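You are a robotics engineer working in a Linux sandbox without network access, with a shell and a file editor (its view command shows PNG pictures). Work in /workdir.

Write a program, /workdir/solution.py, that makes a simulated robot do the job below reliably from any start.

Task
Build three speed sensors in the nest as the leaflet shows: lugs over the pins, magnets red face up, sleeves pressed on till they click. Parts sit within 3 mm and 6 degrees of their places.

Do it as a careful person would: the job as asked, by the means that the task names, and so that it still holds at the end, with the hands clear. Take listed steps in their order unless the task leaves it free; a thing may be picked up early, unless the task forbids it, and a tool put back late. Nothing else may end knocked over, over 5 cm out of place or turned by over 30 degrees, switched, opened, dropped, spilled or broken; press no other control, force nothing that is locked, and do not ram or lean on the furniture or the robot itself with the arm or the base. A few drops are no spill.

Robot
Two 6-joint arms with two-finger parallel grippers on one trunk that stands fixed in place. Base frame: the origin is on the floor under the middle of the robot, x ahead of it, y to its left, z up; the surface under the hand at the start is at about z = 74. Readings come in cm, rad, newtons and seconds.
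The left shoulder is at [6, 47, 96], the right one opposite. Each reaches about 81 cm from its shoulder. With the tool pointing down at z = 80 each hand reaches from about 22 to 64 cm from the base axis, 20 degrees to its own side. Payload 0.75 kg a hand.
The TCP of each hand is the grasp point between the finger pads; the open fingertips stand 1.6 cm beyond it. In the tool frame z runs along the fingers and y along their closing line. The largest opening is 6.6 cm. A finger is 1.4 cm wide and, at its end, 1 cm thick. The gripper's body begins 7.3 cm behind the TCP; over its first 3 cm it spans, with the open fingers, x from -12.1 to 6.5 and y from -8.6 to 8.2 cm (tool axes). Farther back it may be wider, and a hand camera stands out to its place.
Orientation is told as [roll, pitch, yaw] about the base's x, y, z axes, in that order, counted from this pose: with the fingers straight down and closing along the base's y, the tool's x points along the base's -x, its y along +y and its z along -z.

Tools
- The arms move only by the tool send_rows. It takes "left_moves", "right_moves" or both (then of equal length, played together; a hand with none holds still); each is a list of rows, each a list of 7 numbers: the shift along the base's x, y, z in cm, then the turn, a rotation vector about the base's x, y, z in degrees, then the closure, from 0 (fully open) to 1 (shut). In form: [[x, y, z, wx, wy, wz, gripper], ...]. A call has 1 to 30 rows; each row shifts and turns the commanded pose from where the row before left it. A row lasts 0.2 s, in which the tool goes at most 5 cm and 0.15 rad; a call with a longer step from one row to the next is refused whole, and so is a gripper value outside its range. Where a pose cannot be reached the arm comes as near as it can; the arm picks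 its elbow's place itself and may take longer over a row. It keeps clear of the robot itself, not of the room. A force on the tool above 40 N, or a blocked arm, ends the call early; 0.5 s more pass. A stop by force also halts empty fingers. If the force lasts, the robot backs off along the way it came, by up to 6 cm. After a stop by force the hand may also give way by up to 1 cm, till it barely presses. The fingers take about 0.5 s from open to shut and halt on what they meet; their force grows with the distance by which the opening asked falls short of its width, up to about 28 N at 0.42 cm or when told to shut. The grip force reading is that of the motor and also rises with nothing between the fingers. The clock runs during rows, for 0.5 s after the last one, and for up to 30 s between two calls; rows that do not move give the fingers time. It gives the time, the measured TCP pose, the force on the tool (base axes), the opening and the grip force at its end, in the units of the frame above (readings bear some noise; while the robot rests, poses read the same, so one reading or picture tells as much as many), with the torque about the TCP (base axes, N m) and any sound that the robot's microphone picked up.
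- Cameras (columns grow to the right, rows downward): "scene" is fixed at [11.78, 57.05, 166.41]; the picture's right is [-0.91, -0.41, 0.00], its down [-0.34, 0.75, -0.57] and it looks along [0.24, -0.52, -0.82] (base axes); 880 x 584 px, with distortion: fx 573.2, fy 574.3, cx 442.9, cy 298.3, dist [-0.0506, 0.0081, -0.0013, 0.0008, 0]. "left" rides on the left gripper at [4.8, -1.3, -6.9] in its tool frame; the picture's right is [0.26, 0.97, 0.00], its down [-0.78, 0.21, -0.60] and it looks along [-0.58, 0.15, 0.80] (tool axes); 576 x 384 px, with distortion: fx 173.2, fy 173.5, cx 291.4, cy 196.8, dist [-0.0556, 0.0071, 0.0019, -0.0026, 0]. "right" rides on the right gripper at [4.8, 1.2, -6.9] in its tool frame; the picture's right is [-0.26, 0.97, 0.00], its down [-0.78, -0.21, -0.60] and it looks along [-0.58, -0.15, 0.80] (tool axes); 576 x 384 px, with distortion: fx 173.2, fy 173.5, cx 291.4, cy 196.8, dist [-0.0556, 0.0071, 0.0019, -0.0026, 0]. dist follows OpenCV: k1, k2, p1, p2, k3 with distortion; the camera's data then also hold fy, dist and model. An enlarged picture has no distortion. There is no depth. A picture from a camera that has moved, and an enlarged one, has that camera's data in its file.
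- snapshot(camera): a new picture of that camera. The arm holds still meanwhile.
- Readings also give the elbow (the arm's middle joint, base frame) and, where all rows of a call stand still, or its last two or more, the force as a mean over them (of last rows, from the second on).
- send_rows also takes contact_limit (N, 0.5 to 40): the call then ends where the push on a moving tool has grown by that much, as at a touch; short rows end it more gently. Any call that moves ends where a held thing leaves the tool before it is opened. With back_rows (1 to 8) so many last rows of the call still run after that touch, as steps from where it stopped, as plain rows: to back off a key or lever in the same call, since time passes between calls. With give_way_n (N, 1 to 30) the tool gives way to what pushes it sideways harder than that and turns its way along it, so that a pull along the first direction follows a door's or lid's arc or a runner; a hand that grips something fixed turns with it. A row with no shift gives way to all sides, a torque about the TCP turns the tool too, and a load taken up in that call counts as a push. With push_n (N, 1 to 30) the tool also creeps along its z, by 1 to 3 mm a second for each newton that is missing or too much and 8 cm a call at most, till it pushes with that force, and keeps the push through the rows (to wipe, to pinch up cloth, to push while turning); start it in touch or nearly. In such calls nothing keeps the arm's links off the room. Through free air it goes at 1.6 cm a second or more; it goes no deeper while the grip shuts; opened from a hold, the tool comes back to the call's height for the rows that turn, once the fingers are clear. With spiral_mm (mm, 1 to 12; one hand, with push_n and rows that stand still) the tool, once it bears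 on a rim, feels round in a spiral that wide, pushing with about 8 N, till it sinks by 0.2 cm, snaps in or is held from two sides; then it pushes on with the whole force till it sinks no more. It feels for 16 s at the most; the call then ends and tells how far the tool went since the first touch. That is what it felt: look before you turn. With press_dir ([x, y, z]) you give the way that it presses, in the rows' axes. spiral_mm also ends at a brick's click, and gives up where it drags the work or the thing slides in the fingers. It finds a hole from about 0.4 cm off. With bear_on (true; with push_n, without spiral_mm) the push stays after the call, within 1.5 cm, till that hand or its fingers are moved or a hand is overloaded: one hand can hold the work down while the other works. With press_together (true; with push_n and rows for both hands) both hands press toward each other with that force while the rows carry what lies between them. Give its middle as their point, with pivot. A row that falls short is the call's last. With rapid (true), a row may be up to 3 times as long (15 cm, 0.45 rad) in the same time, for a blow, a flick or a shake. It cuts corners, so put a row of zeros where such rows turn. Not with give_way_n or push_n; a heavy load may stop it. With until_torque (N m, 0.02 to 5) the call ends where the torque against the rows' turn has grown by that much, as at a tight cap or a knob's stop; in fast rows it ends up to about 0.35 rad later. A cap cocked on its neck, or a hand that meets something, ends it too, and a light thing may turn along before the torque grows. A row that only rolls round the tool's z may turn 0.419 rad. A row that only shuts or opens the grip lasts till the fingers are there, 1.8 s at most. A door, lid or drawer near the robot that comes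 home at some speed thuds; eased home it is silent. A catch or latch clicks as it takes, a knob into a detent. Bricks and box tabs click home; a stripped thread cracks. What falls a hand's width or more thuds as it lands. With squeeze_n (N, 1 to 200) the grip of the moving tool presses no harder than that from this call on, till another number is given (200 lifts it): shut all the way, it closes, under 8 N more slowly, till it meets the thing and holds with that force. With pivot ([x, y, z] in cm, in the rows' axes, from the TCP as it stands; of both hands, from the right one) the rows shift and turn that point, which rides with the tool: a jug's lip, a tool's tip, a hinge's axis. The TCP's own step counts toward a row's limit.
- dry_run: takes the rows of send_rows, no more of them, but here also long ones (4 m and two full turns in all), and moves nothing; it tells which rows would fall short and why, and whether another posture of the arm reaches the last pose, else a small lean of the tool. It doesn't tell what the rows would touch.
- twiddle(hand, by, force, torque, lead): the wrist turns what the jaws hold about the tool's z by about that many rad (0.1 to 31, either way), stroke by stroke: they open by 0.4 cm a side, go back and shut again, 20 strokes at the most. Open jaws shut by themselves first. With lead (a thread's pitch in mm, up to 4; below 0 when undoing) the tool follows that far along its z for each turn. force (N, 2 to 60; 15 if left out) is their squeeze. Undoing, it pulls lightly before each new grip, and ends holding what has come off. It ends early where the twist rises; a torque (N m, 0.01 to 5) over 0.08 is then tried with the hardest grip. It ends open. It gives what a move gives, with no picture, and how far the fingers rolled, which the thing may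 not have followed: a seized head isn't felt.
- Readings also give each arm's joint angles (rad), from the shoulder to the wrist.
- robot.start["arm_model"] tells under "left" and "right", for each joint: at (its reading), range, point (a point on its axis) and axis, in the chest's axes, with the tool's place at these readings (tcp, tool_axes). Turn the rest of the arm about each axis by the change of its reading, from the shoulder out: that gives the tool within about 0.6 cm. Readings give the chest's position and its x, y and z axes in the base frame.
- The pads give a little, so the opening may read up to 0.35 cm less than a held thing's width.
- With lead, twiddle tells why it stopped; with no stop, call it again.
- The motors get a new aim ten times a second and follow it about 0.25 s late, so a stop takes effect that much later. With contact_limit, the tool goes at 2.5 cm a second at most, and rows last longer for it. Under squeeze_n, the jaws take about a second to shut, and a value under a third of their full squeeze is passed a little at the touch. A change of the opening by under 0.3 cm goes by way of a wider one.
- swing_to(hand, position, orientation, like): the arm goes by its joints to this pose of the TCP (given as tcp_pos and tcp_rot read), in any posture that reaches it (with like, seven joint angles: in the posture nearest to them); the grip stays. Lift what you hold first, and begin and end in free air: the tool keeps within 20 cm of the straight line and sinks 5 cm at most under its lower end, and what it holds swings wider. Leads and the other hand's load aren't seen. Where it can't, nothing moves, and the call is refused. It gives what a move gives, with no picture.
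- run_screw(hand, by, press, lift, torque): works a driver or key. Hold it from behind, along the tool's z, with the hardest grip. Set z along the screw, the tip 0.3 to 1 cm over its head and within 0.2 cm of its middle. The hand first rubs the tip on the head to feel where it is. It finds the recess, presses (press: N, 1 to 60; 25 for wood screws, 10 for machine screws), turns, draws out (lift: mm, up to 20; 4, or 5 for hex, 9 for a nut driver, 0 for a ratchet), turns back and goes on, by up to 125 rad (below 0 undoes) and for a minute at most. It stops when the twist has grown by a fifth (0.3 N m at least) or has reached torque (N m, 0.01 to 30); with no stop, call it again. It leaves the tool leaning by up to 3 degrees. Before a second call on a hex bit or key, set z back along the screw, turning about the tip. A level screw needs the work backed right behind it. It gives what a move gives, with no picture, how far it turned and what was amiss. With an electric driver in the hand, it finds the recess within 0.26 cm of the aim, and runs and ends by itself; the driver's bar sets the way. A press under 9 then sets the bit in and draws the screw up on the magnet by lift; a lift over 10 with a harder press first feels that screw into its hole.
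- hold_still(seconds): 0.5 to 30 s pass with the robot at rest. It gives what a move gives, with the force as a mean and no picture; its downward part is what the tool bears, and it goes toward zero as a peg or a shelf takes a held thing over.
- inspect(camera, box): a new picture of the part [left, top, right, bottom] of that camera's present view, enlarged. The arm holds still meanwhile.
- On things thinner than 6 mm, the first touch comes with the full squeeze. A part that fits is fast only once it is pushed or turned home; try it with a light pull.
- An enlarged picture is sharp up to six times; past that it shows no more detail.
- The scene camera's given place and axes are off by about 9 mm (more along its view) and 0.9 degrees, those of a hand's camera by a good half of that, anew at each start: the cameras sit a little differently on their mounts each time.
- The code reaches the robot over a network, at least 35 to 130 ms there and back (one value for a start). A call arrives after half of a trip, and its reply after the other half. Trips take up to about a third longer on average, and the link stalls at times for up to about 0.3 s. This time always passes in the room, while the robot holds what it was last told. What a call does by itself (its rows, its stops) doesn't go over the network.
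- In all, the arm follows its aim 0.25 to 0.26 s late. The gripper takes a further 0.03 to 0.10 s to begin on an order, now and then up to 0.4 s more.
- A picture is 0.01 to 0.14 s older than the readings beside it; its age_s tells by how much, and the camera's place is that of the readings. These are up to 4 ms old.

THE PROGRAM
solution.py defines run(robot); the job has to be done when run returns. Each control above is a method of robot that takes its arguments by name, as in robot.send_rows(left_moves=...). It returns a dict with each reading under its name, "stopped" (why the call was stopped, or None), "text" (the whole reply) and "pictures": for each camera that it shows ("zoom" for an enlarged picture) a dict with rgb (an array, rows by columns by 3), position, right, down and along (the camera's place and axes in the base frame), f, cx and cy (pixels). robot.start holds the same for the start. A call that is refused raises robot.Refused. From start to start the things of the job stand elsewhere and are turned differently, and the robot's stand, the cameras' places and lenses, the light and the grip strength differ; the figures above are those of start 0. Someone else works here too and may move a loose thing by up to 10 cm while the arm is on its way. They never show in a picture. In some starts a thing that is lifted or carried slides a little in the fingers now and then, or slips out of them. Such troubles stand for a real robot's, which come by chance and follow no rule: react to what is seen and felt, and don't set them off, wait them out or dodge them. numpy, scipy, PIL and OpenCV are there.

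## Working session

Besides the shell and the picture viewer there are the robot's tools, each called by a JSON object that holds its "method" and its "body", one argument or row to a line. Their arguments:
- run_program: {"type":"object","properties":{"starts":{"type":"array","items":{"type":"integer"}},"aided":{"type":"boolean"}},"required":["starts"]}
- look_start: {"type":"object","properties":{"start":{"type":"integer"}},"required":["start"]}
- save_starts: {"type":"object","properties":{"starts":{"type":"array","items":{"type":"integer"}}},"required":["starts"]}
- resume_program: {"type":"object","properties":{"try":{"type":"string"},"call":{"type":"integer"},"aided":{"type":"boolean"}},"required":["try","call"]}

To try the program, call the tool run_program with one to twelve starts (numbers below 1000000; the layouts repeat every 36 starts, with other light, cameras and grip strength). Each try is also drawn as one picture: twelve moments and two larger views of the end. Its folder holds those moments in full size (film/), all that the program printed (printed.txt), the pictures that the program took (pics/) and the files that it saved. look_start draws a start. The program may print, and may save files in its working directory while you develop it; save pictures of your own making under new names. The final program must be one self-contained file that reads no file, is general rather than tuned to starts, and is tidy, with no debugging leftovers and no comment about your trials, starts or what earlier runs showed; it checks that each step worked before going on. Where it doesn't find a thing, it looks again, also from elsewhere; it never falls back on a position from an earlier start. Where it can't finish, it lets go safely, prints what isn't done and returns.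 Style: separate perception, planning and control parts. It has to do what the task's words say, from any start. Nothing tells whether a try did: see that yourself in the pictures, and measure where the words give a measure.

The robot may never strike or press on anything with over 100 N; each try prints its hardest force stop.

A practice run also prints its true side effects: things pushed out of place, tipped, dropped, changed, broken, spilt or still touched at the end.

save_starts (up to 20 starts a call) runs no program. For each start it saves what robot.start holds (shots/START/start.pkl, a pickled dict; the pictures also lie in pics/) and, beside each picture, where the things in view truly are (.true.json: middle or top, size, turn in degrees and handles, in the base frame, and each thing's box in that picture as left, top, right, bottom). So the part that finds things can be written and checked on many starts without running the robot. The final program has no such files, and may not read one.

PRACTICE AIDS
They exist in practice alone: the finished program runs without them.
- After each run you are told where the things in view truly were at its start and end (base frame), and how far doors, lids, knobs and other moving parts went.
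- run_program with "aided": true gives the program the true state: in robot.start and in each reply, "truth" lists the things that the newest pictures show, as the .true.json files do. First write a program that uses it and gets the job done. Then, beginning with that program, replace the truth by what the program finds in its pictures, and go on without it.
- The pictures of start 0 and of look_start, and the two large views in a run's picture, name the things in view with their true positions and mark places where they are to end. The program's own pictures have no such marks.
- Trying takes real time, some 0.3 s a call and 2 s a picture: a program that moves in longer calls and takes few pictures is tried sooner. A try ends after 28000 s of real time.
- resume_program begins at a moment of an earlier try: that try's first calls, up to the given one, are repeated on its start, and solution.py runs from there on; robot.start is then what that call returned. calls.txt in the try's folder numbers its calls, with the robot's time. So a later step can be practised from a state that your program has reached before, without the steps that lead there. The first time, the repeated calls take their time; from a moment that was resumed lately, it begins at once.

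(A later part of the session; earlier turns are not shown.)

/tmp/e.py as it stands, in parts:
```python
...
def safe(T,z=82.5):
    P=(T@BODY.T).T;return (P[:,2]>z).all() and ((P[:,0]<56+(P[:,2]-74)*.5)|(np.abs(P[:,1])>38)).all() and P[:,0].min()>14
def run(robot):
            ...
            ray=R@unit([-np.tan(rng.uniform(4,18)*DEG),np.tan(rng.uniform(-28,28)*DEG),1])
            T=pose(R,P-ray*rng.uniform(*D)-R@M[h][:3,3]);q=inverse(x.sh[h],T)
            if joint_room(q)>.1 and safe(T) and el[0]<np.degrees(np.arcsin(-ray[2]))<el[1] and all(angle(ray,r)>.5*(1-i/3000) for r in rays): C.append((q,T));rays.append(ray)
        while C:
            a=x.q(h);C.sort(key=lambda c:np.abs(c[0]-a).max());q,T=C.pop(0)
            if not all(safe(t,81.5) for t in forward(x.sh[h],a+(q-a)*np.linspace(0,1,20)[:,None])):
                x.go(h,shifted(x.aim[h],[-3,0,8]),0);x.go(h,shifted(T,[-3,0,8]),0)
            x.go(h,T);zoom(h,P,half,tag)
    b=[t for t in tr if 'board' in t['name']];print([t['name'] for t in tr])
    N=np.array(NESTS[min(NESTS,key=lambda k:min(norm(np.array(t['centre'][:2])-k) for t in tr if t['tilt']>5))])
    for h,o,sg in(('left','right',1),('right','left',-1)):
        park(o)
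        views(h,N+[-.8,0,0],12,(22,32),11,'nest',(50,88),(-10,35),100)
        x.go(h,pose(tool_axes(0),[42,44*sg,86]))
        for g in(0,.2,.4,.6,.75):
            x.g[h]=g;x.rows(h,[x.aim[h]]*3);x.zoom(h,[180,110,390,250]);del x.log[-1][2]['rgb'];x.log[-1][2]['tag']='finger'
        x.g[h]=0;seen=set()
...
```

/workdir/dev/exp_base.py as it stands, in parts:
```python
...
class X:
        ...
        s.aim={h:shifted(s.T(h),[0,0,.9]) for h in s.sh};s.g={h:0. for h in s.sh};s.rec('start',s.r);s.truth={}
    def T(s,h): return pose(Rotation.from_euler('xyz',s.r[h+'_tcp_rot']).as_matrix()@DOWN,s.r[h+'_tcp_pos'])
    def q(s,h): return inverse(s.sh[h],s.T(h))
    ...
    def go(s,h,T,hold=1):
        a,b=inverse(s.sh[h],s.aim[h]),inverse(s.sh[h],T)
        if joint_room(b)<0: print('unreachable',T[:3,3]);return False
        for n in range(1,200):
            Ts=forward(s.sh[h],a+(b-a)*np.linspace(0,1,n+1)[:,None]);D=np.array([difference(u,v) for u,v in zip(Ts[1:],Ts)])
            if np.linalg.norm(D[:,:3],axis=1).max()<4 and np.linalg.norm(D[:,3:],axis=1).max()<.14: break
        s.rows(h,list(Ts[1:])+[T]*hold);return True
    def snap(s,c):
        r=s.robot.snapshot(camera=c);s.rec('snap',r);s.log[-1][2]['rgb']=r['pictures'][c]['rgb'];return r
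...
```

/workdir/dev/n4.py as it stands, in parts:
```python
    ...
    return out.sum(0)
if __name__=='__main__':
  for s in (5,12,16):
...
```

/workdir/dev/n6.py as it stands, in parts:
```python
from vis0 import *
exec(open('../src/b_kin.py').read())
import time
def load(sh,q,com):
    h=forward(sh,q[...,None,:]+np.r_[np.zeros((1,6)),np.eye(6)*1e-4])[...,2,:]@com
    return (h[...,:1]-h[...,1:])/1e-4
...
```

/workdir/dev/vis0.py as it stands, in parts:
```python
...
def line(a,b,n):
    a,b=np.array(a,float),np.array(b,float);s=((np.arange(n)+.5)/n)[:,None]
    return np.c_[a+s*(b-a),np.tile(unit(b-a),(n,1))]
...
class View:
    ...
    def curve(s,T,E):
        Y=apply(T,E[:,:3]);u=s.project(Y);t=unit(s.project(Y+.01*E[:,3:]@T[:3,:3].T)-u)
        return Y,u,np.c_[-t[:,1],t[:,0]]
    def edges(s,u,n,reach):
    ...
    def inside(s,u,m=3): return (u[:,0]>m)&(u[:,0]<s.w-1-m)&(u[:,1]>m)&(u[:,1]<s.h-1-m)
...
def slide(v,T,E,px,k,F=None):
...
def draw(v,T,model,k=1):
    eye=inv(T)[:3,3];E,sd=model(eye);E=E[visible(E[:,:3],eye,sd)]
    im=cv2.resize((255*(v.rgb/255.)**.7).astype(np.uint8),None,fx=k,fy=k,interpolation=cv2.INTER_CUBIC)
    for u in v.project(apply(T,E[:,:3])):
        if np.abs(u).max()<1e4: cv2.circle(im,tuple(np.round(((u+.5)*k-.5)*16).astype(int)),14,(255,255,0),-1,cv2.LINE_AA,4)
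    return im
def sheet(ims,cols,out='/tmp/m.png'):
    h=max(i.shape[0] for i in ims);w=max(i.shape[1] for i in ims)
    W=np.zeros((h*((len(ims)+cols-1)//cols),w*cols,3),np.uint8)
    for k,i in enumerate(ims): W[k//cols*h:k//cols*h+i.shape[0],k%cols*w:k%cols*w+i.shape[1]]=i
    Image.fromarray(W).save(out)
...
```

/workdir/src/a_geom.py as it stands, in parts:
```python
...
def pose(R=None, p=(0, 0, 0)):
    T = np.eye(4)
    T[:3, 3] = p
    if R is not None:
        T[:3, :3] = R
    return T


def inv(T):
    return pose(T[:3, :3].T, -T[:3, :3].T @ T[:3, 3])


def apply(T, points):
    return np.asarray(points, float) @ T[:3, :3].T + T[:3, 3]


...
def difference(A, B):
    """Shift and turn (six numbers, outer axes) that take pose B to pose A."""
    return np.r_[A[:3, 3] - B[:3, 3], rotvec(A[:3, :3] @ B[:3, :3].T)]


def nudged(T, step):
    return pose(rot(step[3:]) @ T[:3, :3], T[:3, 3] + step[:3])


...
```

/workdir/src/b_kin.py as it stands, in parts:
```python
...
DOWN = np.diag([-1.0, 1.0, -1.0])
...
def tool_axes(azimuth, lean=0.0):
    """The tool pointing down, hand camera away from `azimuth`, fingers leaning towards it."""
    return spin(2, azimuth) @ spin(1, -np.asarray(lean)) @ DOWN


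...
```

View /tmp/m.png

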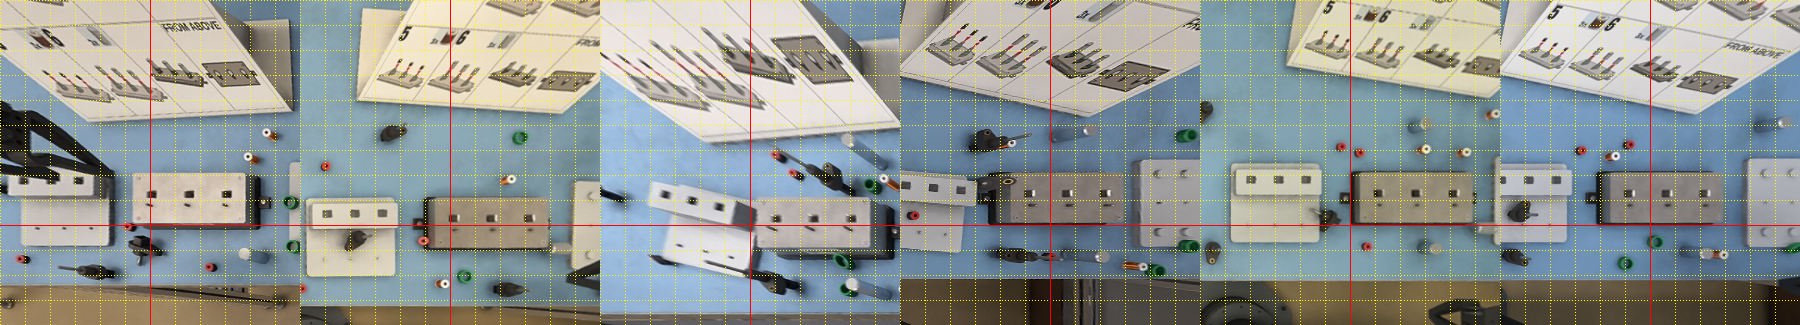

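```bash
cd /workdir; sed -i 's/^NESTS=.*/NESTS={(34.8,2.7):(46.1,-8,76.3),(36.9,4.4):(41.1,-8,76.3),(33.9,-15.7):(41.1,-13,76.3),(48.3,12.7):(46.1,-3,76.3),(41.3,5.3):(46.1,-13,76.3),(35.3,-30.7):(46.1,-3,76.3)}/' /tmp/e.py
python3 - <<'E'
s=open('/tmp/e.py').read()
s=s.replace("    b=[t for","""    for h,sg in(('left',1),('right',-1)): x.go(h,pose(tool_axes(0),[32,46*sg,104]))
    t2=x.snap('scene')['truth'];del x.log[-1][2]['rgb'];t2=t2 if isinstance(t2,list) else t2['things'];tr=tr+[t for t in t2 if all(t['centre']!=u['centre'] for u in tr)]
    b=[t for""").replace(";print([t['name'] for t in tr])",";print(len(tr))").replace("56+(P[:,2]-74)*.5","55+(P[:,2]-74)*.45")
open('/tmp/e.py','w').write(s)
E
cp /tmp/e.py dev/e_data.py; cat src/a_geom.py src/b_kin.py dev/exp_base.py /tmp/e.py > solution.py
```

```text
(no output)
```

{"method": "run_program", "body": {
  "starts": [4,19,10,18,14,7],
  "aided": true
}}

```text
start 4: the program ran to its end; ended at 268 s after 211 calls; force stops 0; side effects: none; picture: runs/011_start4/film.png
truly, at the start (base frame, cm): sensor head middle [48.5, 34.0, 77.2], turned 166.0 degrees; seal ring middle [36.1, -27.7, 75.2], turned 50.0 degrees; ring magnet middle [40.4, 6.7, 74.4], turned -53.0 degrees; copper coil middle [54.2, -18.8, 74.8], turned 103.0 degrees; sensor head middle [34.8, 2.7, 74.9], turned -164.0 degrees; seal ring middle [45.1, -27.1, 75.2], turned -16.0 degrees; ring magnet middle [32.1, -10.0, 74.4], turned -11.0 degrees; copper coil middle [59.1, -22.6, 74.8], turned -79.0 degrees; sensor head middle [30.8, 12.0, 77.2], turned 177.0 degrees; seal ring middle [57.2, -35.8, 74.4], turned -66.0 degrees; ring magnet middle [33.8, 28.8, 74.4], turned 153.0 degrees; copper coil middle [40.3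, -51.6, 74.8], turned 98.0 degrees; sensor sleeve middle [34.1, -20.3, 75.8], turned 106.0 degrees; sensor sleeve middle [61.2, -41.8, 75.8], turned -25.0 degrees; sensor sleeve middle [47.4, -48.7, 75.8], turned -31.0 degrees; coil kit board middle [44.5, -35.5, 74.6], turned -90.0 degrees
truly, at the end (base frame, cm): sensor head middle [48.5, 34.0, 77.2], turned 166.0 degrees; seal ring middle [36.1, -27.7, 75.2], turned 50.0 degrees; ring magnet middle [40.4, 6.7, 74.4], turned -53.0 degrees; copper coil middle [54.2, -18.8, 74.8], turned 103.0 degrees; sensor head middle [34.8, 2.7, 74.9], turned -164.0 degrees; seal ring middle [45.1, -27.1, 75.2], turned -16.0 degrees; ring magnet middle [32.1, -10.0, 74.4], turned -11.0 degrees; copper coil middle [59.1, -22.6, 74.8], turned -79.0 degrees; sensor head middle [30.8, 12.0, 77.2], turned 177.0 degrees; seal ring middle [57.2, -35.8, 74.4], turned -66.0 degrees; ring magnet middle [33.8, 28.8, 74.4], turned 153.0 degrees; copper coil middle [40.3, -51.6, 74.8], turned 98.0 degrees; sensor sleeve middle [38.0, -23.2, 75.8], turned 115.0 degrees; sensor sleeve middle [61.2, -41.8, 75.8], turned -25.0 degrees; sensor sleeve middle [47.4, -48.7, 75.8], turned -31.0 degrees; coil kit board middle [44.5, -35.5, 74.6], turned -90.0 degrees
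16

start 19: the program ran to its end; ended at 312 s after 240 calls; force stops 0; side effects: none; picture: runs/011_start19/film.png
truly, at the start (base frame, cm): sensor head middle [58.6, 11.1, 77.2], turned 9.0 degrees; seal ring middle [58.2, -15.9, 74.4], turned -97.0 degrees; ring magnet middle [27.2, 29.0, 74.4], turned -29.0 degrees; copper coil middle [28.2, 0.6, 74.8], turned -142.0 degrees; sensor head middle [36.6, 19.5, 78.0], turned -131.0 degrees; seal ring middle [29.7, -4.4, 74.4], turned -108.0 degrees; ring magnet middle [52.3, 24.1, 74.4], turned 67.0 degrees; copper coil middle [49.4, -12.9, 74.8], turned 103.0 degrees; sensor head middle [27.0, -12.1, 77.2], turned 0.0 degrees; seal ring middle [26.5, -38.5, 74.4], turned -14.0 degrees; ring magnet middle [36.9, 4.4, 74.8], turned -20.0 degrees; copper coil middle [54.7, -35.6, 74.8], turned -17.0 degrees; sensor sleeve middle [27.3, -33.2, 75.2], turned 89.0 degrees; sensor sleeve middle [35.3, -22.2, 75.2], turned -1.0 degrees; sensor sleeve middle [33.8, -50.3, 75.8], turned -88.0 degrees; coil kit board middle [39.8, -35.1, 74.6], turned -93.0 degrees
truly, at the end (base frame, cm): sensor head middle [58.6, 11.1, 77.2], turned 9.0 degrees; seal ring middle [58.2, -15.9, 74.4], turned -97.0 degrees; ring magnet middle [27.2, 29.0, 74.4], turned -29.0 degrees; copper coil middle [28.2, 0.6, 74.8], turned -142.0 degrees; seal ring middle [29.7, -4.4, 74.4], turned -108.0 degrees; ring magnet middle [52.3, 24.1, 74.4], turned 67.0 degrees; copper coil middle [49.4, -12.9, 74.8], turned 103.0 degrees; sensor head middle [27.0, -12.1, 77.2], turned 0.0 degrees; seal ring middle [26.5, -38.5, 74.4], turned -14.0 degrees; ring magnet middle [36.9, 4.4, 74.8], turned -20.0 degrees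; copper coil middle [54.7, -35.6, 74.8], turned -17.0 degrees; sensor sleeve middle [27.3, -33.2, 75.2], turned 89.0 degrees; sensor sleeve middle [35.3, -22.2, 75.2], turned -1.0 degrees; sensor sleeve middle [33.8, -50.3, 75.8], turned -88.0 degrees; coil kit board middle [39.8, -35.1, 74.6], turned -93.0 degrees; leaflet middle [74.1, -3.9, 87.3], turned -94.0 degrees
16

start 10: the program ran to its end; ended at 271 s after 218 calls; force stops 0; side effects: none; picture: runs/011_start10/film.png
truly, at the start (base frame, cm): sensor head middle [47.2, 34.2, 77.2], turned -121.0 degrees; seal ring middle [28.3, -15.9, 74.4], turned -134.0 degrees; ring magnet middle [52.6, -4.8, 74.4], turned -72.0 degrees; copper coil middle [27.7, -29.3, 74.8], turned 15.0 degrees; sensor head middle [50.1, -15.6, 77.2], turned 84.0 degrees; seal ring middle [33.9, -15.7, 74.8], turned -131.0 degrees; ring magnet middle [56.3, -1.1, 74.4], turned -172.0 degrees; copper coil middle [26.6, -49.1, 74.8], turned 27.0 degrees; sensor head middle [28.7, -4.0, 77.2], turned -62.0 degrees; seal ring middle [50.2, -20.9, 74.4], turned -86.0 degrees; ring magnet middle [34.3, 22.5, 74.8], turned -22.0 degrees; copper coil middle [50.3, -25.5, 74.8], turned -44.0 degrees; sensor sleeve middle [55.2, -22.2, 75.8], turned -92.0 degrees; sensor sleeve middle [27.5, -23.0, 75.8], turned 37.0 degrees; sensor sleeve middle [40.1, -40.2, 76.6], turned 68.0 degrees; head kit board middle [40.4, 11.9, 75.2], turned -103.0 degrees
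truly, at the end (base frame, cm): sensor head middle [47.2, 34.2, 77.2], turned -121.0 degrees; seal ring middle [28.3, -15.9, 74.4], turned -134.0 degrees; ring magnet middle [52.6, -4.8, 74.4], turned -72.0 degrees; copper coil middle [27.7, -29.3, 74.8], turned 15.0 degrees; sensor head middle [50.1, -15.6, 77.2], turned 84.0 degrees; seal ring middle [33.9, -15.7, 74.8], turned -131.0 degrees; ring magnet middle [56.3, -1.1, 74.4], turned -172.0 degrees; copper coil middle [26.6, -49.1, 74.8], turned 27.0 degrees; sensor head middle [28.7, -4.0, 77.2], turned -62.0 degrees; seal ring middle [50.2, -20.9, 74.4], turned -86.0 degrees; ring magnet middle [34.3, 22.5, 74.8], turned -22.0 degrees; copper coil middle [50.3, -25.5, 74.8], turned -44.0 degrees; sensor sleeve middle [55.2, -22.2, 75.8], turned -92.0 degrees; sensor sleeve middle [27.5, -23.0, 75.8], turned 37.0 degrees; sensor sleeve middle [40.1, -40.2, 76.6], turned 68.0 degrees; leaflet middle [70.4, -6.1, 87.3], turned -85.0 degrees
17

start 18: the program ran to its end; ended at 279 s after 223 calls; force stops 0; side effects: none; picture: runs/011_start18/film.png
truly, at the start (base frame, cm): sensor head middle [48.3, 12.7, 76.9], turned 4.0 degrees; seal ring middle [35.6, -30.4, 75.2], turned 95.0 degrees; ring magnet middle [42.0, 26.1, 75.2], turned 1.0 degrees; copper coil middle [56.7, 6.5, 74.8], turned -82.0 degrees; sensor head middle [57.0, 12.2, 77.2], turned 113.0 degrees; seal ring middle [30.4, -25.5, 74.4], turned 125.0 degrees; ring magnet middle [54.3, 30.5, 74.4], turned 92.0 degrees; copper coil middle [40.5, -45.5, 74.8], turned 133.0 degrees; sensor head middle [33.9, 7.1, 77.2], turned 179.0 degrees; seal ring middle [58.6, -32.0, 74.4], turned -121.0 degrees; ring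 magnet middle [33.3, -3.2, 74.4], turned -160.0 degrees; copper coil middle [31.5, -20.2, 74.8], turned -29.0 degrees; sensor sleeve middle [33.8, -7.7, 75.8], turned 164.0 degrees; sensor sleeve middle [58.5, -5.4, 75.8], turned 155.0 degrees; sensor sleeve middle [57.4, -37.1, 75.8], turned -94.0 degrees; head kit board middle [43.0, 24.0, 75.2], turned -95.0 degrees
truly, at the end (base frame, cm): sensor head middle [48.3, 12.7, 76.9], turned 4.0 degrees; seal ring middle [35.6, -30.4, 75.2], turned 95.0 degrees; ring magnet middle [42.0, 26.1, 75.2], turned 1.0 degrees; copper coil middle [56.7, 6.5, 74.8], turned -82.0 degrees; sensor head middle [57.0, 12.2, 77.2], turned 113.0 degrees; seal ring middle [30.4, -25.5, 74.4], turned 125.0 degrees; ring magnet middle [54.3, 30.5, 74.4], turned 92.0 degrees; copper coil middle [40.5, -45.5, 74.8], turned 133.0 degrees; sensor head middle [33.9, 7.1, 77.2], turned 179.0 degrees; seal ring middle [58.6, -32.0, 74.4], turned -121.0 degrees; ring magnet middle [33.3, -3.2, 74.4], turned -160.0 degrees; copper coil middle [31.5, -20.2, 74.8], turned -29.0 degrees; sensor sleeve middle [33.8, -7.7, 75.8], turned 164.0 degrees; sensor sleeve middle [58.5, -5.4, 75.8], turned 155.0 degrees; sensor sleeve middle [57.4, -37.1, 75.8], turned -94.0 degrees; coil kit board middle [44.5, -30.5, 74.6], turned -90.0 degrees
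17

start 14: the program ran to its end; ended at 272 s after 225 calls; force stops 0; side effects: none; picture: runs/011_start14/film.png
truly, at the start (base frame, cm): sensor head middle [62.4, 29.4, 77.2], turned -117.0 degrees; seal ring middle [45.3, -54.0, 74.4], turned -53.0 degrees; ring magnet middle [35.6, -4.4, 74.4], turned -175.0 degrees; copper coil middle [54.7, -23.9, 74.8], turned -112.0 degrees; sensor head middle [34.3, 27.6, 77.2], turned -97.0 degrees; seal ring middle [32.4, -39.8, 74.4], turned -123.0 degrees; ring magnet middle [56.0, 0.9, 74.4], turned 137.0 degrees; copper coil middle [62.5, -29.8, 74.8], turned 97.0 degrees; sensor head middle [41.3, 5.3, 75.4], turned 176.0 degrees; seal ring middle [70.7, -37.7, 74.4], turned 76.0 degrees; ring magnet middle [54.7, -2.9, 74.4], turned -90.0 degrees; copper coil middle [55.3, -15.7, 74.8], turned 172.0 degrees; sensor sleeve middle [35.3, -16.2, 75.8], turned 21.0 degrees; sensor sleeve middle [60.0, -14.3, 75.8], turned 173.0 degrees; sensor sleeve middle [39.4, -27.5, 75.2], turned 179.0 degrees; coil kit board middle [44.9, -39.3, 74.6], turned -91.0 degrees
truly, at the end (base frame, cm): sensor head middle [62.4, 29.4, 77.2], turned -117.0 degrees; seal ring middle [45.3, -54.0, 74.4], turned -53.0 degrees; ring magnet middle [35.6, -4.4, 74.4], turned -175.0 degrees; copper coil middle [54.7, -23.9, 74.8], turned -112.0 degrees; sensor head middle [34.3, 27.6, 77.2], turned -97.0 degrees; seal ring middle [32.4, -39.8, 74.4], turned -123.0 degrees; ring magnet middle [56.0, 0.9, 74.4], turned 137.0 degrees; copper coil middle [62.5, -29.8, 74.8], turned 97.0 degrees; sensor head middle [41.3, 5.3, 75.4], turned 176.0 degrees; seal ring middle [70.7, -37.7, 74.4], turned 76.0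 degrees; ring magnet middle [54.7, -2.9, 74.4], turned -90.0 degrees; copper coil middle [55.3, -15.7, 74.8], turned 172.0 degrees; sensor sleeve middle [35.3, -16.2, 75.8], turned 21.0 degrees; sensor sleeve middle [60.0, -14.3, 75.8], turned 173.0 degrees; sensor sleeve middle [39.4, -27.5, 75.2], turned 179.0 degrees; coil kit board middle [44.9, -39.3, 74.6], turned -91.0 degrees
16

start 7: the program ran to its end; ended at 293 s after 223 calls; force stops 0; side effects: none; picture: runs/011_start7/film.png
truly, at the start (base frame, cm): sensor head middle [51.8, 36.4, 77.2], turned 45.0 degrees; seal ring middle [32.1, 3.0, 74.4], turned -42.0 degrees; ring magnet middle [55.2, 12.2, 74.4], turned -15.0 degrees; copper coil middle [53.9, 6.3, 74.8], turned 97.0 degrees; sensor head middle [42.8, 26.3, 78.0], turned 60.0 degrees; seal ring middle [36.5, -3.1, 74.4], turned -29.0 degrees; ring magnet middle [56.4, 2.4, 74.4], turned -35.0 degrees; copper coil middle [34.0, -15.6, 74.8], turned 88.0 degrees; sensor head middle [33.4, 26.6, 77.2], turned -32.0 degrees; seal ring middle [35.3, -30.7, 75.1], turned 145.0 degrees; ring magnet middle [36.4, 38.1, 74.4], turned 90.0 degrees; copper coil middle [30.0, -37.5, 74.8], turned 25.0 degrees; sensor sleeve middle [60.2, -25.0, 75.8], turned 9.0 degrees; sensor sleeve middle [34.5, -9.6, 75.8], turned -127.0 degrees; sensor sleeve middle [50.2, -43.5, 75.8], turned 73.0 degrees; head kit board middle [44.5, 24.5, 75.2], turned -90.0 degrees
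truly, at the end (base frame, cm): sensor head middle [51.8, 36.4, 77.2], turned 45.0 degrees; ring magnet middle [55.2, 12.2, 74.4], turned -15.0 degrees; copper coil middle [53.9, 6.3, 74.8], turned 97.0 degrees; sensor head middle [44.4, 25.4, 77.5], turned 61.0 degrees; ring magnet middle [56.4, 2.4, 74.4], turned -35.0 degrees; copper coil middle [34.0, -15.6, 74.8], turned 88.0 degrees; sensor head middle [33.4, 26.6, 77.2], turned -32.0 degrees; seal ring middle [35.3, -30.7, 75.1], turned 145.0 degrees; ring magnet middle [36.4, 38.1, 74.4], turned 90.0 degrees; copper coil middle [30.0, -37.5, 74.8], turned 25.0 degrees; sensor sleeve middle [60.2, -25.0, 75.8], turned 9.0 degrees; sensor sleeve middle [34.5, -9.6, 75.8], turned -127.0 degrees; sensor sleeve middle [50.2, -43.5, 75.8], turned 73.0 degrees; coil kit board middle [44.5, -30.5, 74.6], turned -90.0 degrees; head kit board middle [44.5, 24.5, 75.2], turned -90.0 degrees; leaflet middle [76.2, 7.4, 87.3], turned -102.0 degrees
17
```

```bash
ls /workdir/runs
```

```text
002_start0
003_start4
004_start0
005_start0
005_start10
005_start13
006_start0
007_start12
007_start16
007_start5
008_start0
009_start0
010_start0
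011_start10
011_start14
011_start18
011_start19
011_start4
011_start7
```

```bash
cd /workdir/dev; export OMP_NUM_THREADS=1; cat >> vis0.py <<'E'
def load2(run):
    import glob
    log=pickle.load(open(f'/workdir/runs/{run}/log.pkl','rb'));o=[];n=0
    for k,c,d in log:
        if k in('move','start'): last=d;continue
        n+=1
        if k.startswith('zoom'):
            v=View(d['pictures']['zoom'],np.array(Image.open(f'/workdir/runs/{run}/pics/{n:03d}_zoom.png').convert('RGB')));v.hand=k[5:];v.read=last;v.tag=d['tag'];v.pic=d['pictures']['zoom'];o.append(v)
    return o,log[0][2]
E
cat > p2.py <<'E'
from vis0 import *
ims=[]
for s,nm in ((4,'head'),(18,'head'),(14,'head'),(19,'sleeve'),(4,'coil')):
    V,_=load2(f'011_start{s}');W=[v for v in V if isinstance(v.tag,dict) and nm in v.tag['name'] and (v.tag['tilt']>5 or nm=='coil')][:5]
    ims+=[cv2.resize(v.rgb[20:-20,110:-110],None,fx=1,fy=1) for v in W]
sheet(ims,5)
E
python3 p2.py
```

```text
Traceback (most recent call last):
  File "/workdir/dev/p2.py", line 4, in <module>
    V,_=load2(f'011_start{s}');W=[v for v in V if isinstance(v.tag,dict) and nm in v.tag['name'] and (v.tag['tilt']>5 or nm=='coil')][:5]
        ~~~~~^^^^^^^^^^^^^^^^^
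  File "/workdir/dev/vis0.py", line 144, in load2
    v=View(d['pictures']['zoom'],np.array(Image.open(f'/workdir/runs/{run}/pics/{n:03d}_zoom.png').convert('RGB')));v.hand=k[5:];v.read=last;v.tag=d['tag'];v.pic=d['pictures']['zoom'];o.append(v)
                                          ~~~~~~~~~~^^^^^^^^^^^^^^^^^^^^^^^^^^^^^^^^^^^^^^^^^^^^^^
FileNotFoundError: [Errno 2] No such file or directory: '/workdir/runs/011_start4/pics/002_zoom.png'
```

View /tmp/m.png

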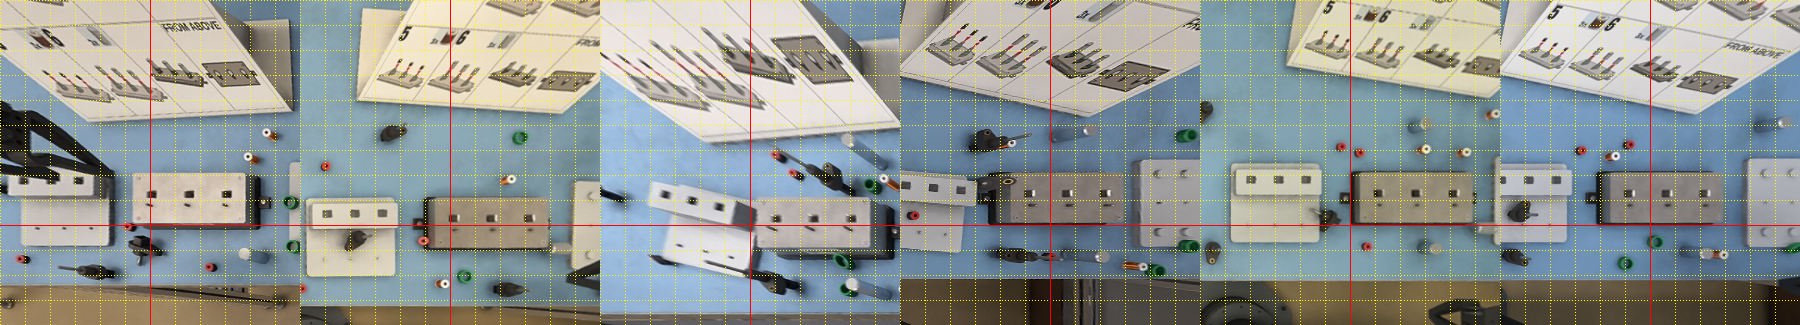

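```bash
cd /workdir/runs/011_start4; ls pics | wc -l; ls pics | head -20 | tr '\n' ' '; ls pics | tail -6 | tr '\n' ' '; head -8 calls.txt | cut -c1-100; python3 -c "
import pickle
log=pickle.load(open('log.pkl','rb'));print(sum(k not in('move','start') for k,c,d in log))"; ls pics/*.png | wc -l
```

```text
190
000_left.json 000_left.png 000_right.json 000_right.png 000_scene.json 000_scene.png 004_scene.json 004_scene.png 009_zoom.json 009_zoom.png 011_zoom.json 011_zoom.png 013_zoom.json 013_zoom.png 016_zoom.json 016_zoom.png 018_zoom.json 018_zoom.png 020_zoom.json 020_zoom.png 240_zoom.json 240_zoom.png 242_right.json 242_right.png 243_zoom.json 243_zoom.png 1 3.4 s send_rows
2 5.6 s send_rows
3 5.7 s snapshot
4 6.8 s send_rows
5 7.8 s send_rows
6 11.8 s send_rows
7 11.9 s inspect
8 13.8 s send_rows
92
95
```

```bash
cd /workdir/dev; export OMP_NUM_THREADS=1; python3 - <<'E'
s=open('vis0.py').read()
s=s.replace("o=[];n=0\n","o=[];n=2;F=sorted(glob.glob(f'/workdir/runs/{run}/pics/*.png'))\n").replace("Image.open(f'/workdir/runs/{run}/pics/{n:03d}_zoom.png')","Image.open(F[n])")
open('vis0.py','w').write(s)
E
python3 p2.py
```

```text
(no output)
```

View /tmp/m.png

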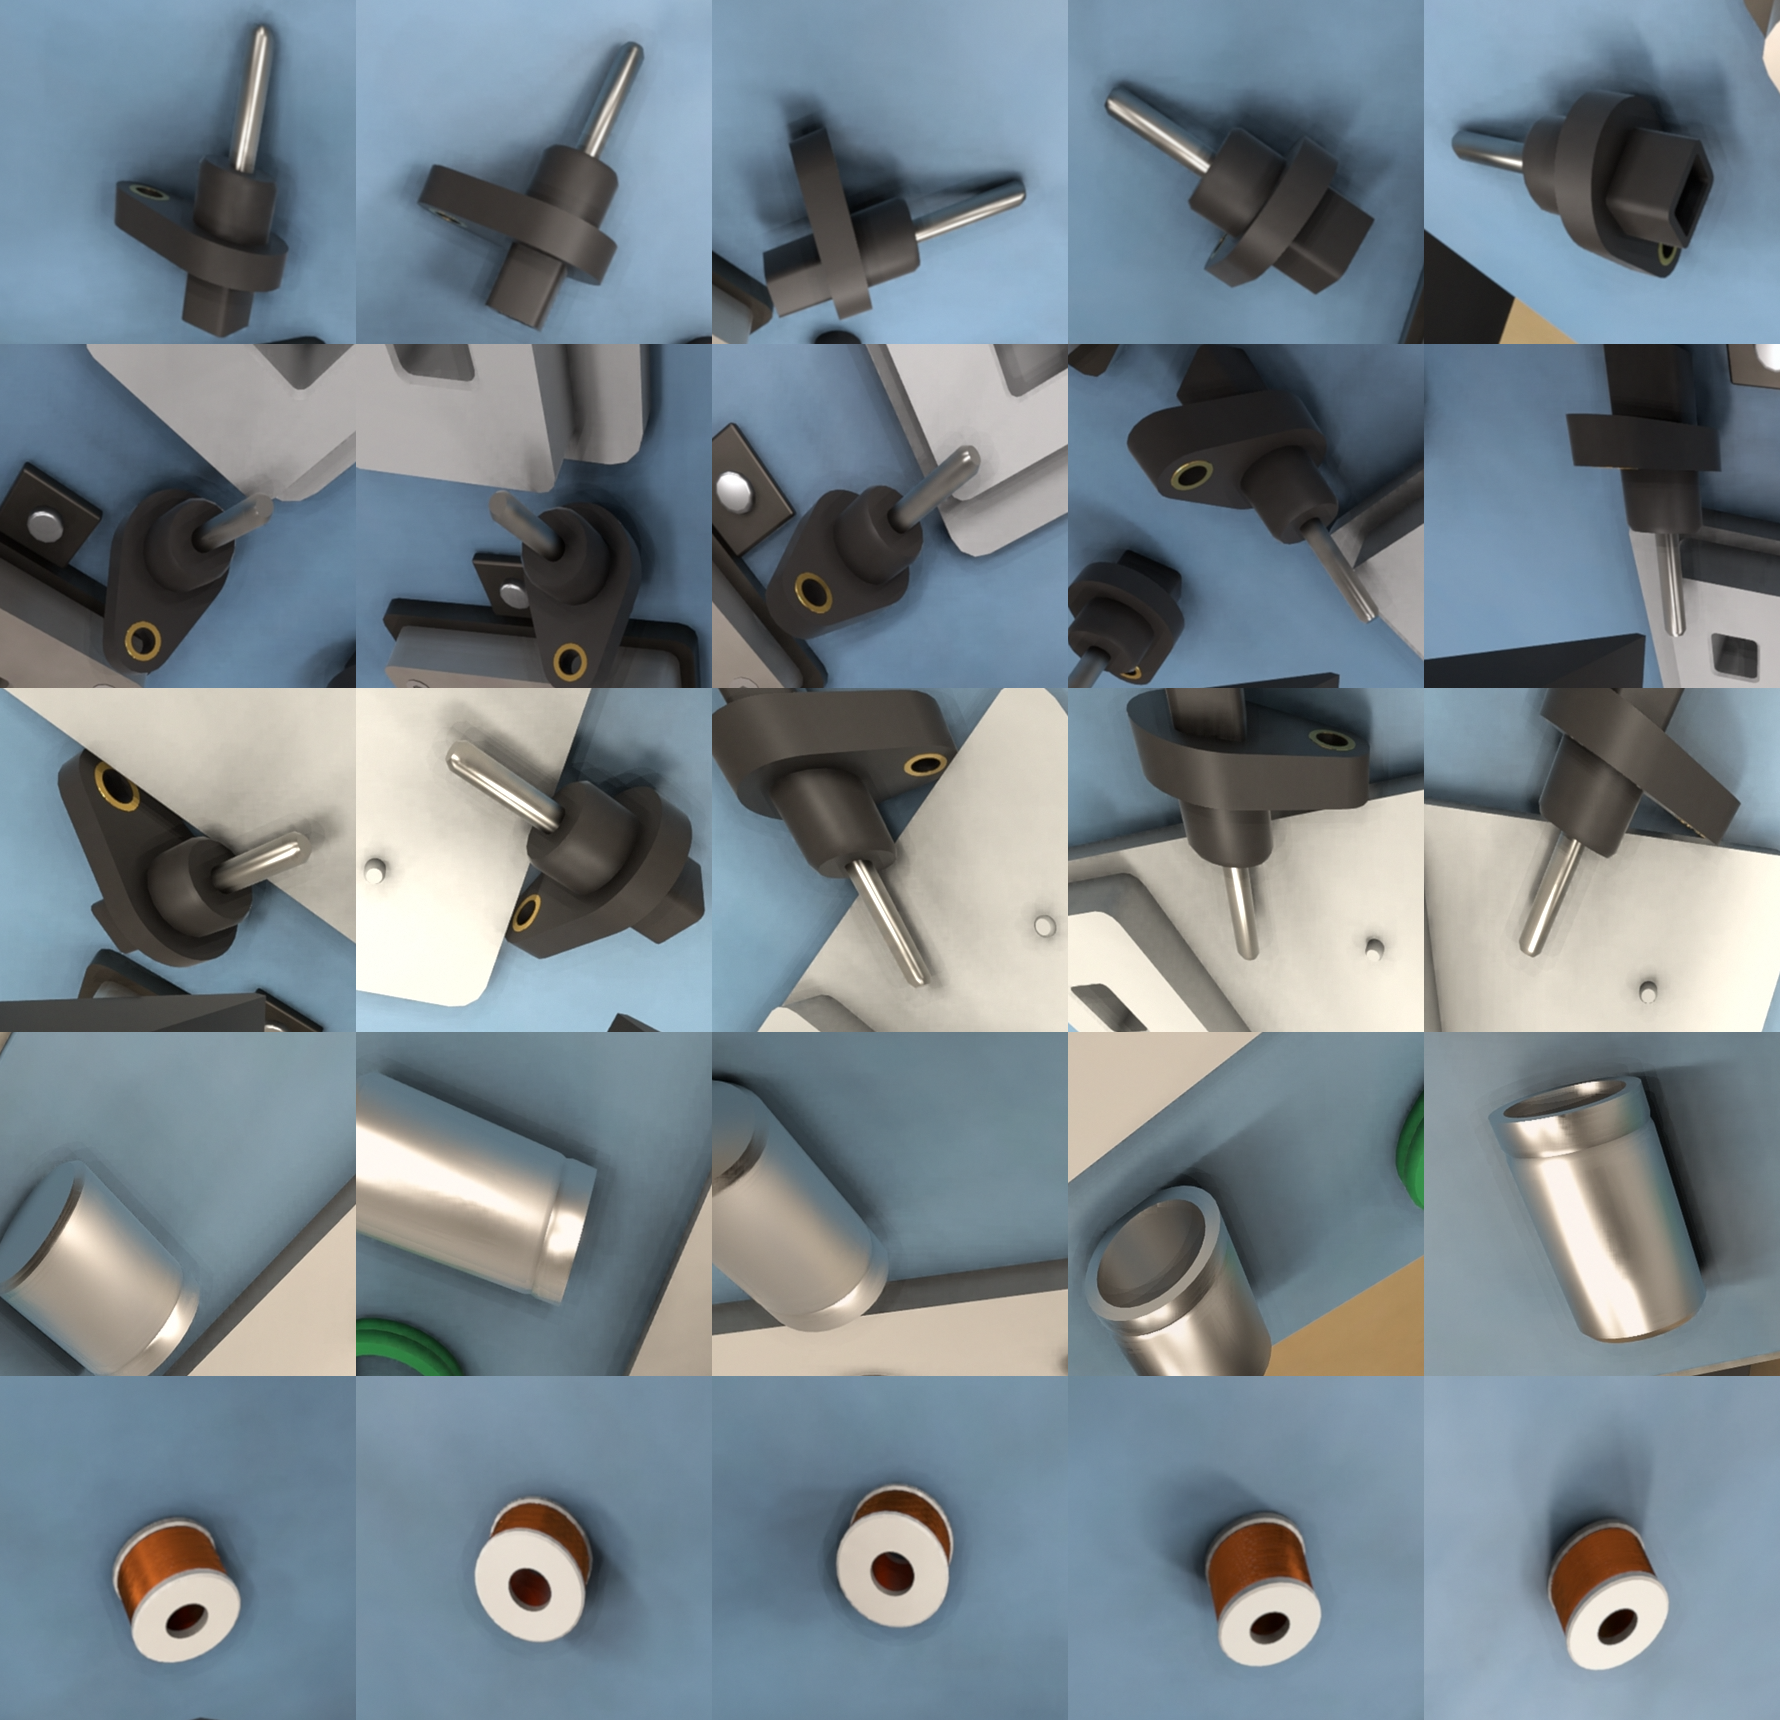

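```bash
cd /workdir/dev; export OMP_NUM_THREADS=1; cat > p3.py <<'E'
from vis0 import *
V,_=load2('011_start14');W=[v for v in V if v.tag=='finger']
print([v.read[v.hand+'_width'] for v in W],W[0].f,W[0].c)
def up(v,k=1.5):
    im=cv2.resize((255*(v.rgb/255.)**.5).astype(np.uint8),None,fx=k,fy=k,interpolation=cv2.INTER_CUBIC)
    for x in range(0,576,50): im[:6,int(x*k)]=(255,0,0)
    for y in range(0,384,50): im[int(y*k),:6]=(255,0,0)
    return im
sheet([up(W[i]) for i in (0,3,5,8)],2)
E
python3 p3.py
```

```text
[6.61, 5.3, 4.0, 2.59, 1.71, 6.6, 5.32, 3.99, 2.6, 1.68] [458.2 458.2] [304.3 239.3]
```

View /tmp/m.png

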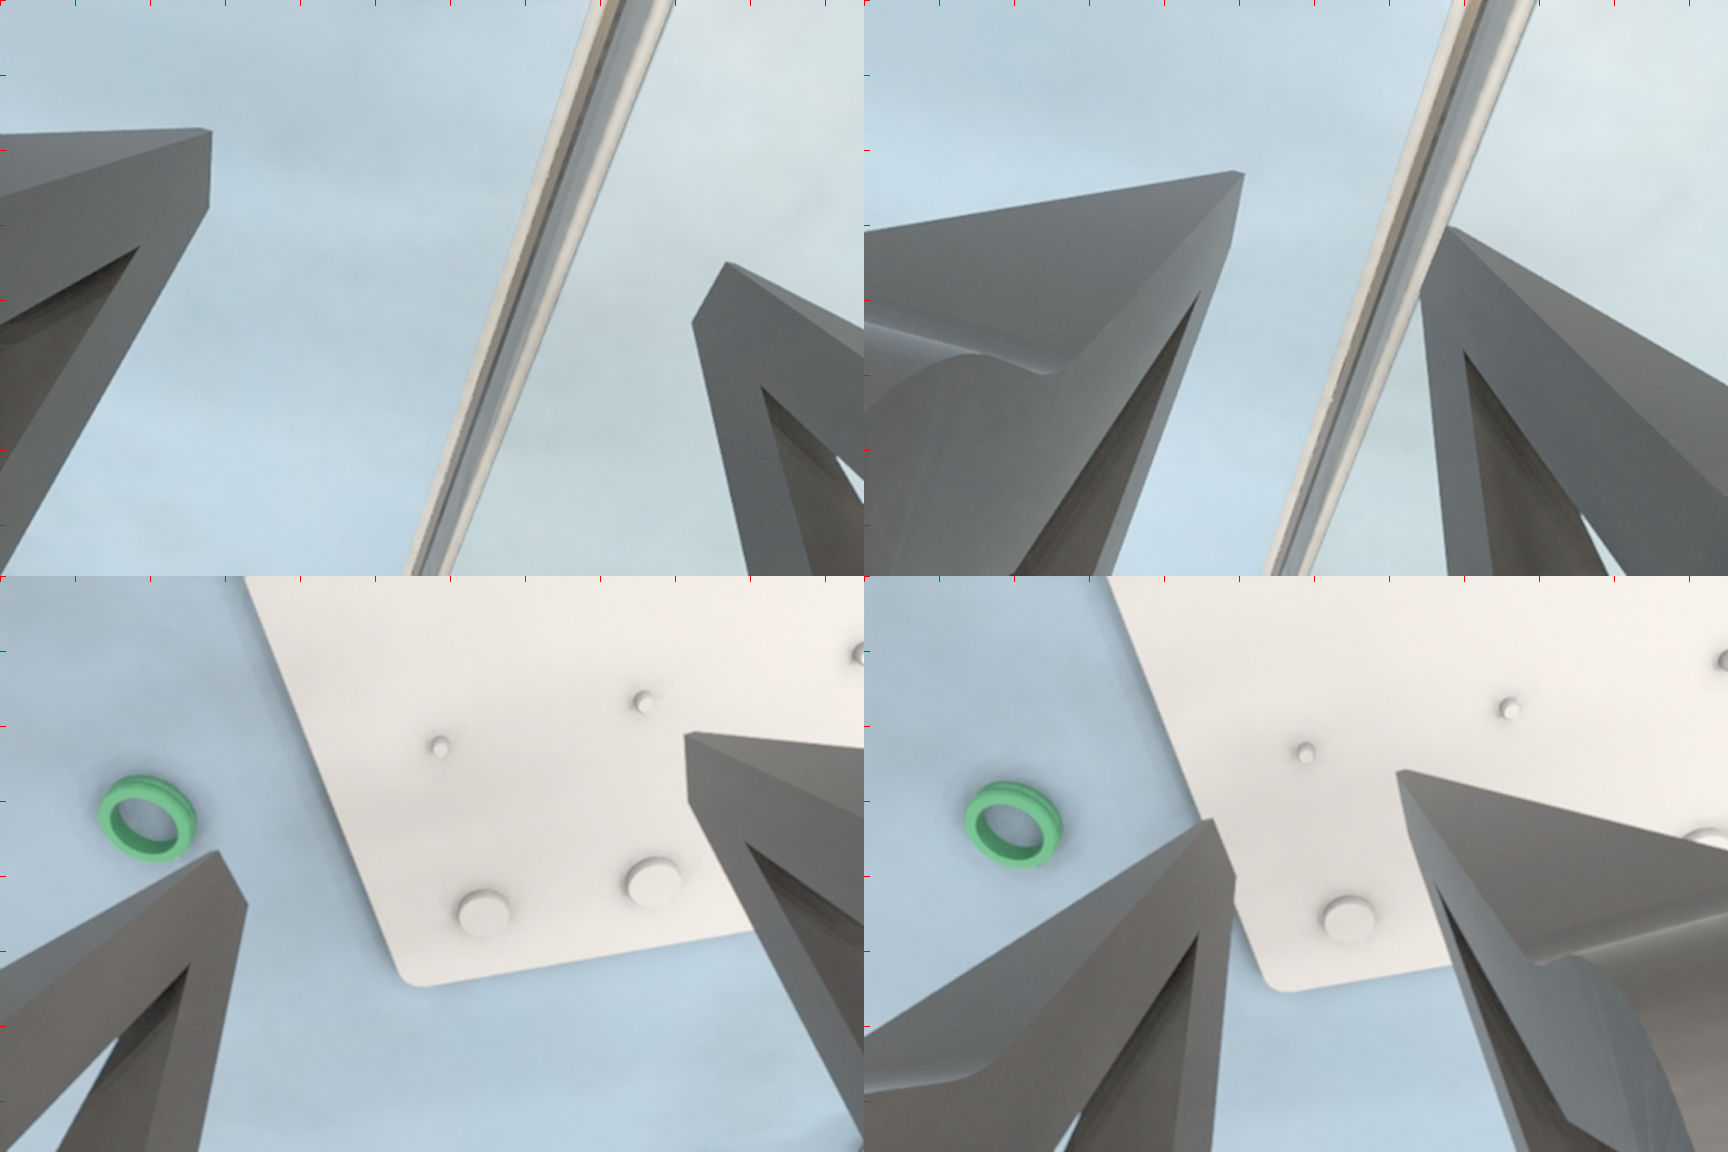

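```bash
cd /workdir/dev; export OMP_NUM_THREADS=1; cat > f1.py <<'E'
from vis0 import *
exec(open('../src/b_kin.py').read())
FD=dict(xa=.6,xb=-.65,zt=1.6,y0=0.,t0=.2,sa=.15,sb=.2,st=.4,sy=0.,wx=0.,wz=-.3,wa=.15,wb=.2,wy=0.)
def fingers(D,w):
    d=type('D',(),D);o=[]
    for s in(1,-1):
        P=lambda x,y,z:np.array([x,s*(w/2+d.y0+y+d.sy*(d.zt-z)),z])
        A,B,A2,W=P(d.xa,0,d.zt),P(d.xb,0,d.zt),P(d.xa,d.t0,d.zt),P(d.wx,0,d.wz);L=4.
        o+=[line(A,B,14),line(A,P(d.xa+d.sa*L,0,d.zt-L),14),line(B,P(d.xb-d.sb*L,0,d.zt-L),20),line(A2,P(d.xa+d.sa*L,d.t0+d.st*L,d.zt-L),20),
            line(W,P(d.wx+d.wa*2,0,d.wz-2),8),line(W,P(d.wx-d.wb*2,0,d.wz-2),8),line(A+(A2-A)*.3,A+(A2-A)*.8,1)]
    return np.vstack(o)
NO=lambda P:np.ones(P.shape[:-1])
if __name__=='__main__':
  G=[]
  for s in (4,19,10,18,14,7):
    V,st=load2(f'011_start{s}')
    for h in('left','right'):
        W=[v for v in V if v.tag=='finger' and v.hand==h][:4];v=W[0]
        H=pose(Rotation.from_euler('xyz',st[h+'_tcp_rot']).as_matrix()@DOWN,st[h+'_tcp_pos']);M=inv(H)@View(dict(st['pictures'][h],rgb=v.rgb)).T
        G.append([W,inv(M),inv(M)]);W[0].name=(s,h)
  del V
  def width(v): return v.read[v.hand+'_width']
  D=FD
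  for g in G:
    v=g[0][0];g[1]=slide(v,g[1],fingers(D,width(v)),50,3)[0]
  K=list(D)
  for reach in(14,10,7,5,3,2,1.5):
    rows=[];Hh=np.zeros((len(K)+6*len(G),)*2);b=np.zeros(len(Hh));rs=[]
    for gi,(W,T,T0) in enumerate(G):
        for v in W:
            w=width(v);E=fingers(D,w);Y,u,n=v.curve(T,E);m=v.inside(u)&(Y[:,2]>1);d,gr=v.edges(u,n,reach);wt=m*np.clip((gr-2)/10,0,1)/(1+(d/(.4*reach))**2)**2
            a=np.c_[n*v.f,-(n*v.f*Y[:,:2]).sum(1)/Y[:,2]]/Y[:,2:];J=np.zeros((len(E),len(Hh)))
            J[:,len(K)+6*gi:len(K)+6*gi+6]=np.c_[a,np.cross(Y-T[:3,3],a)]
            for i,k in enumerate(K): J[:,i]=((apply(T,fingers(dict(D,**{k:D[k]+1e-4}),w)[:,:3])-Y)*a).sum(1)/1e-4
            Hh+=J.T*wt@J;b+=J.T@(wt*d);rs.append(d[wt>.3])
        L=1/np.array([.3,.3,.3,.006,.006,.006])**2*.1;i=slice(len(K)+6*gi,len(K)+6*gi+6);Hh[i,i]+=np.diag(L);b[i]+=L*difference(T0,T)
    Hh[np.arange(len(K)),np.arange(len(K))]+=[1e6 if k=='zt' else 1 for k in K];x=np.linalg.solve(Hh,b)
    D={k:D[k]+x[i] for i,k in enumerate(K)}
    for gi,g in enumerate(G): g[1]=nudged(g[1],x[len(K)+6*gi:][:6])
    print(reach,np.median(np.abs(np.concatenate(rs))).round(2),{k:round(float(a),3) for k,a in D.items()})
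  for W,T,T0 in G: print(W[0].name,difference(inv(T),inv(T0))*[1,1,1,57.3,57.3,57.3])
  pickle.dump((D,{g[0][0].name:inv(g[1]) for g in G}),open('finger.pkl','wb'))
  sheet([draw(G[i][0][j],G[i][1],lambda e:(fingers(D,width(G[i][0][j])),NO)) for i,j in((0,0),(1,3),(8,2))],3)
E
python3 f1.py
```

```text
14 2.11 {'xa': 0.775, 'xb': -0.388, 'zt': 1.6, 'y0': 0.003, 't0': 0.048, 'sa': 0.165, 'sb': 0.208, 'st': 0.443, 'sy': 0.007, 'wx': 0.192, 'wz': -0.464, 'wa': 0.152, 'wb': 0.23, 'wy': 0.0}
10 1.26 {'xa': 0.804, 'xb': -0.3, 'zt': 1.6, 'y0': -0.001, 't0': -0.005, 'sa': 0.179, 'sb': 0.223, 'st': 0.44, 'sy': 0.012, 'wx': 0.237, 'wz': -0.42, 'wa': 0.15, 'wb': 0.244, 'wy': 0.0}
7 0.85 {'xa': 0.799, 'xb': -0.269, 'zt': 1.6, 'y0': -0.003, 't0': -0.009, 'sa': 0.187, 'sb': 0.231, 'st': 0.428, 'sy': 0.015, 'wx': 0.248, 'wz': -0.413, 'wa': 0.155, 'wb': 0.252, 'wy': 0.0}
5 0.59 {'xa': 0.784, 'xb': -0.259, 'zt': 1.6, 'y0': -0.004, 't0': 0.014, 'sa': 0.195, 'sb': 0.235, 'st': 0.413, 'sy': 0.017, 'wx': 0.248, 'wz': -0.41, 'wa': 0.168, 'wb': 0.253, 'wy': 0.0}
3 0.39 {'xa': 0.771, 'xb': -0.255, 'zt': 1.6, 'y0': -0.004, 't0': 0.043, 'sa': 0.2, 'sb': 0.236, 'st': 0.398, 'sy': 0.017, 'wx': 0.246, 'wz': -0.401, 'wa': 0.175, 'wb': 0.249, 'wy': 0.0}
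2 0.28 {'xa': 0.766, 'xb': -0.254, 'zt': 1.6, 'y0': -0.004, 't0': 0.055, 'sa': 0.204, 'sb': 0.236, 'st': 0.39, 'sy': 0.017, 'wx': 0.247, 'wz': -0.39, 'wa': 0.177, 'wb': 0.244, 'wy': 0.0}
1.5 0.2 {'xa': 0.764, 'xb': -0.254, 'zt': 1.6, 'y0': -0.005, 't0': 0.06, 'sa': 0.206, 'sb': 0.235, 'st': 0.385, 'sy': 0.017, 'wx': 0.248, 'wz': -0.381, 'wa': 0.179, 'wb': 0.24, 'wy': 0.0}
(4, 'left') [-0.048 -0.092 -0.226 -1.545  0.033 -1.02 ]
(4, 'right') [-0.029  0.407  0.094  0.701  0.648  1.925]
(19, 'left') [ 0.049 -0.392  0.157 -0.718  0.5   -1.886]
(19, 'right') [-0.297  0.203 -0.555 -0.217  0.311  0.571]
(10, 'left') [-0.14  -0.077 -0.149 -1.237  0.15  -1.406]
(10, 'right') [ 0.358 -0.238 -0.108  0.18  -0.054 -0.461]
(18, 'left') [ 0.148 -0.064 -0.296 -0.185  0.683 -0.737]
(18, 'right') [ 0.041  0.659 -0.027 -2.195  0.813  0.371]
(14, 'left') [ 0.082  0.135 -0.42  -1.746 -3.45  -0.006]
(14, 'right') [-0.177  0.226 -0.139  0.294 -0.193  0.622]
(7, 'left') [-0.239 -0.158 -0.591  0.052  0.072  0.347]
(7, 'right') [ 0.141  0.297 -0.225 -1.035 -0.184 -0.373]
```

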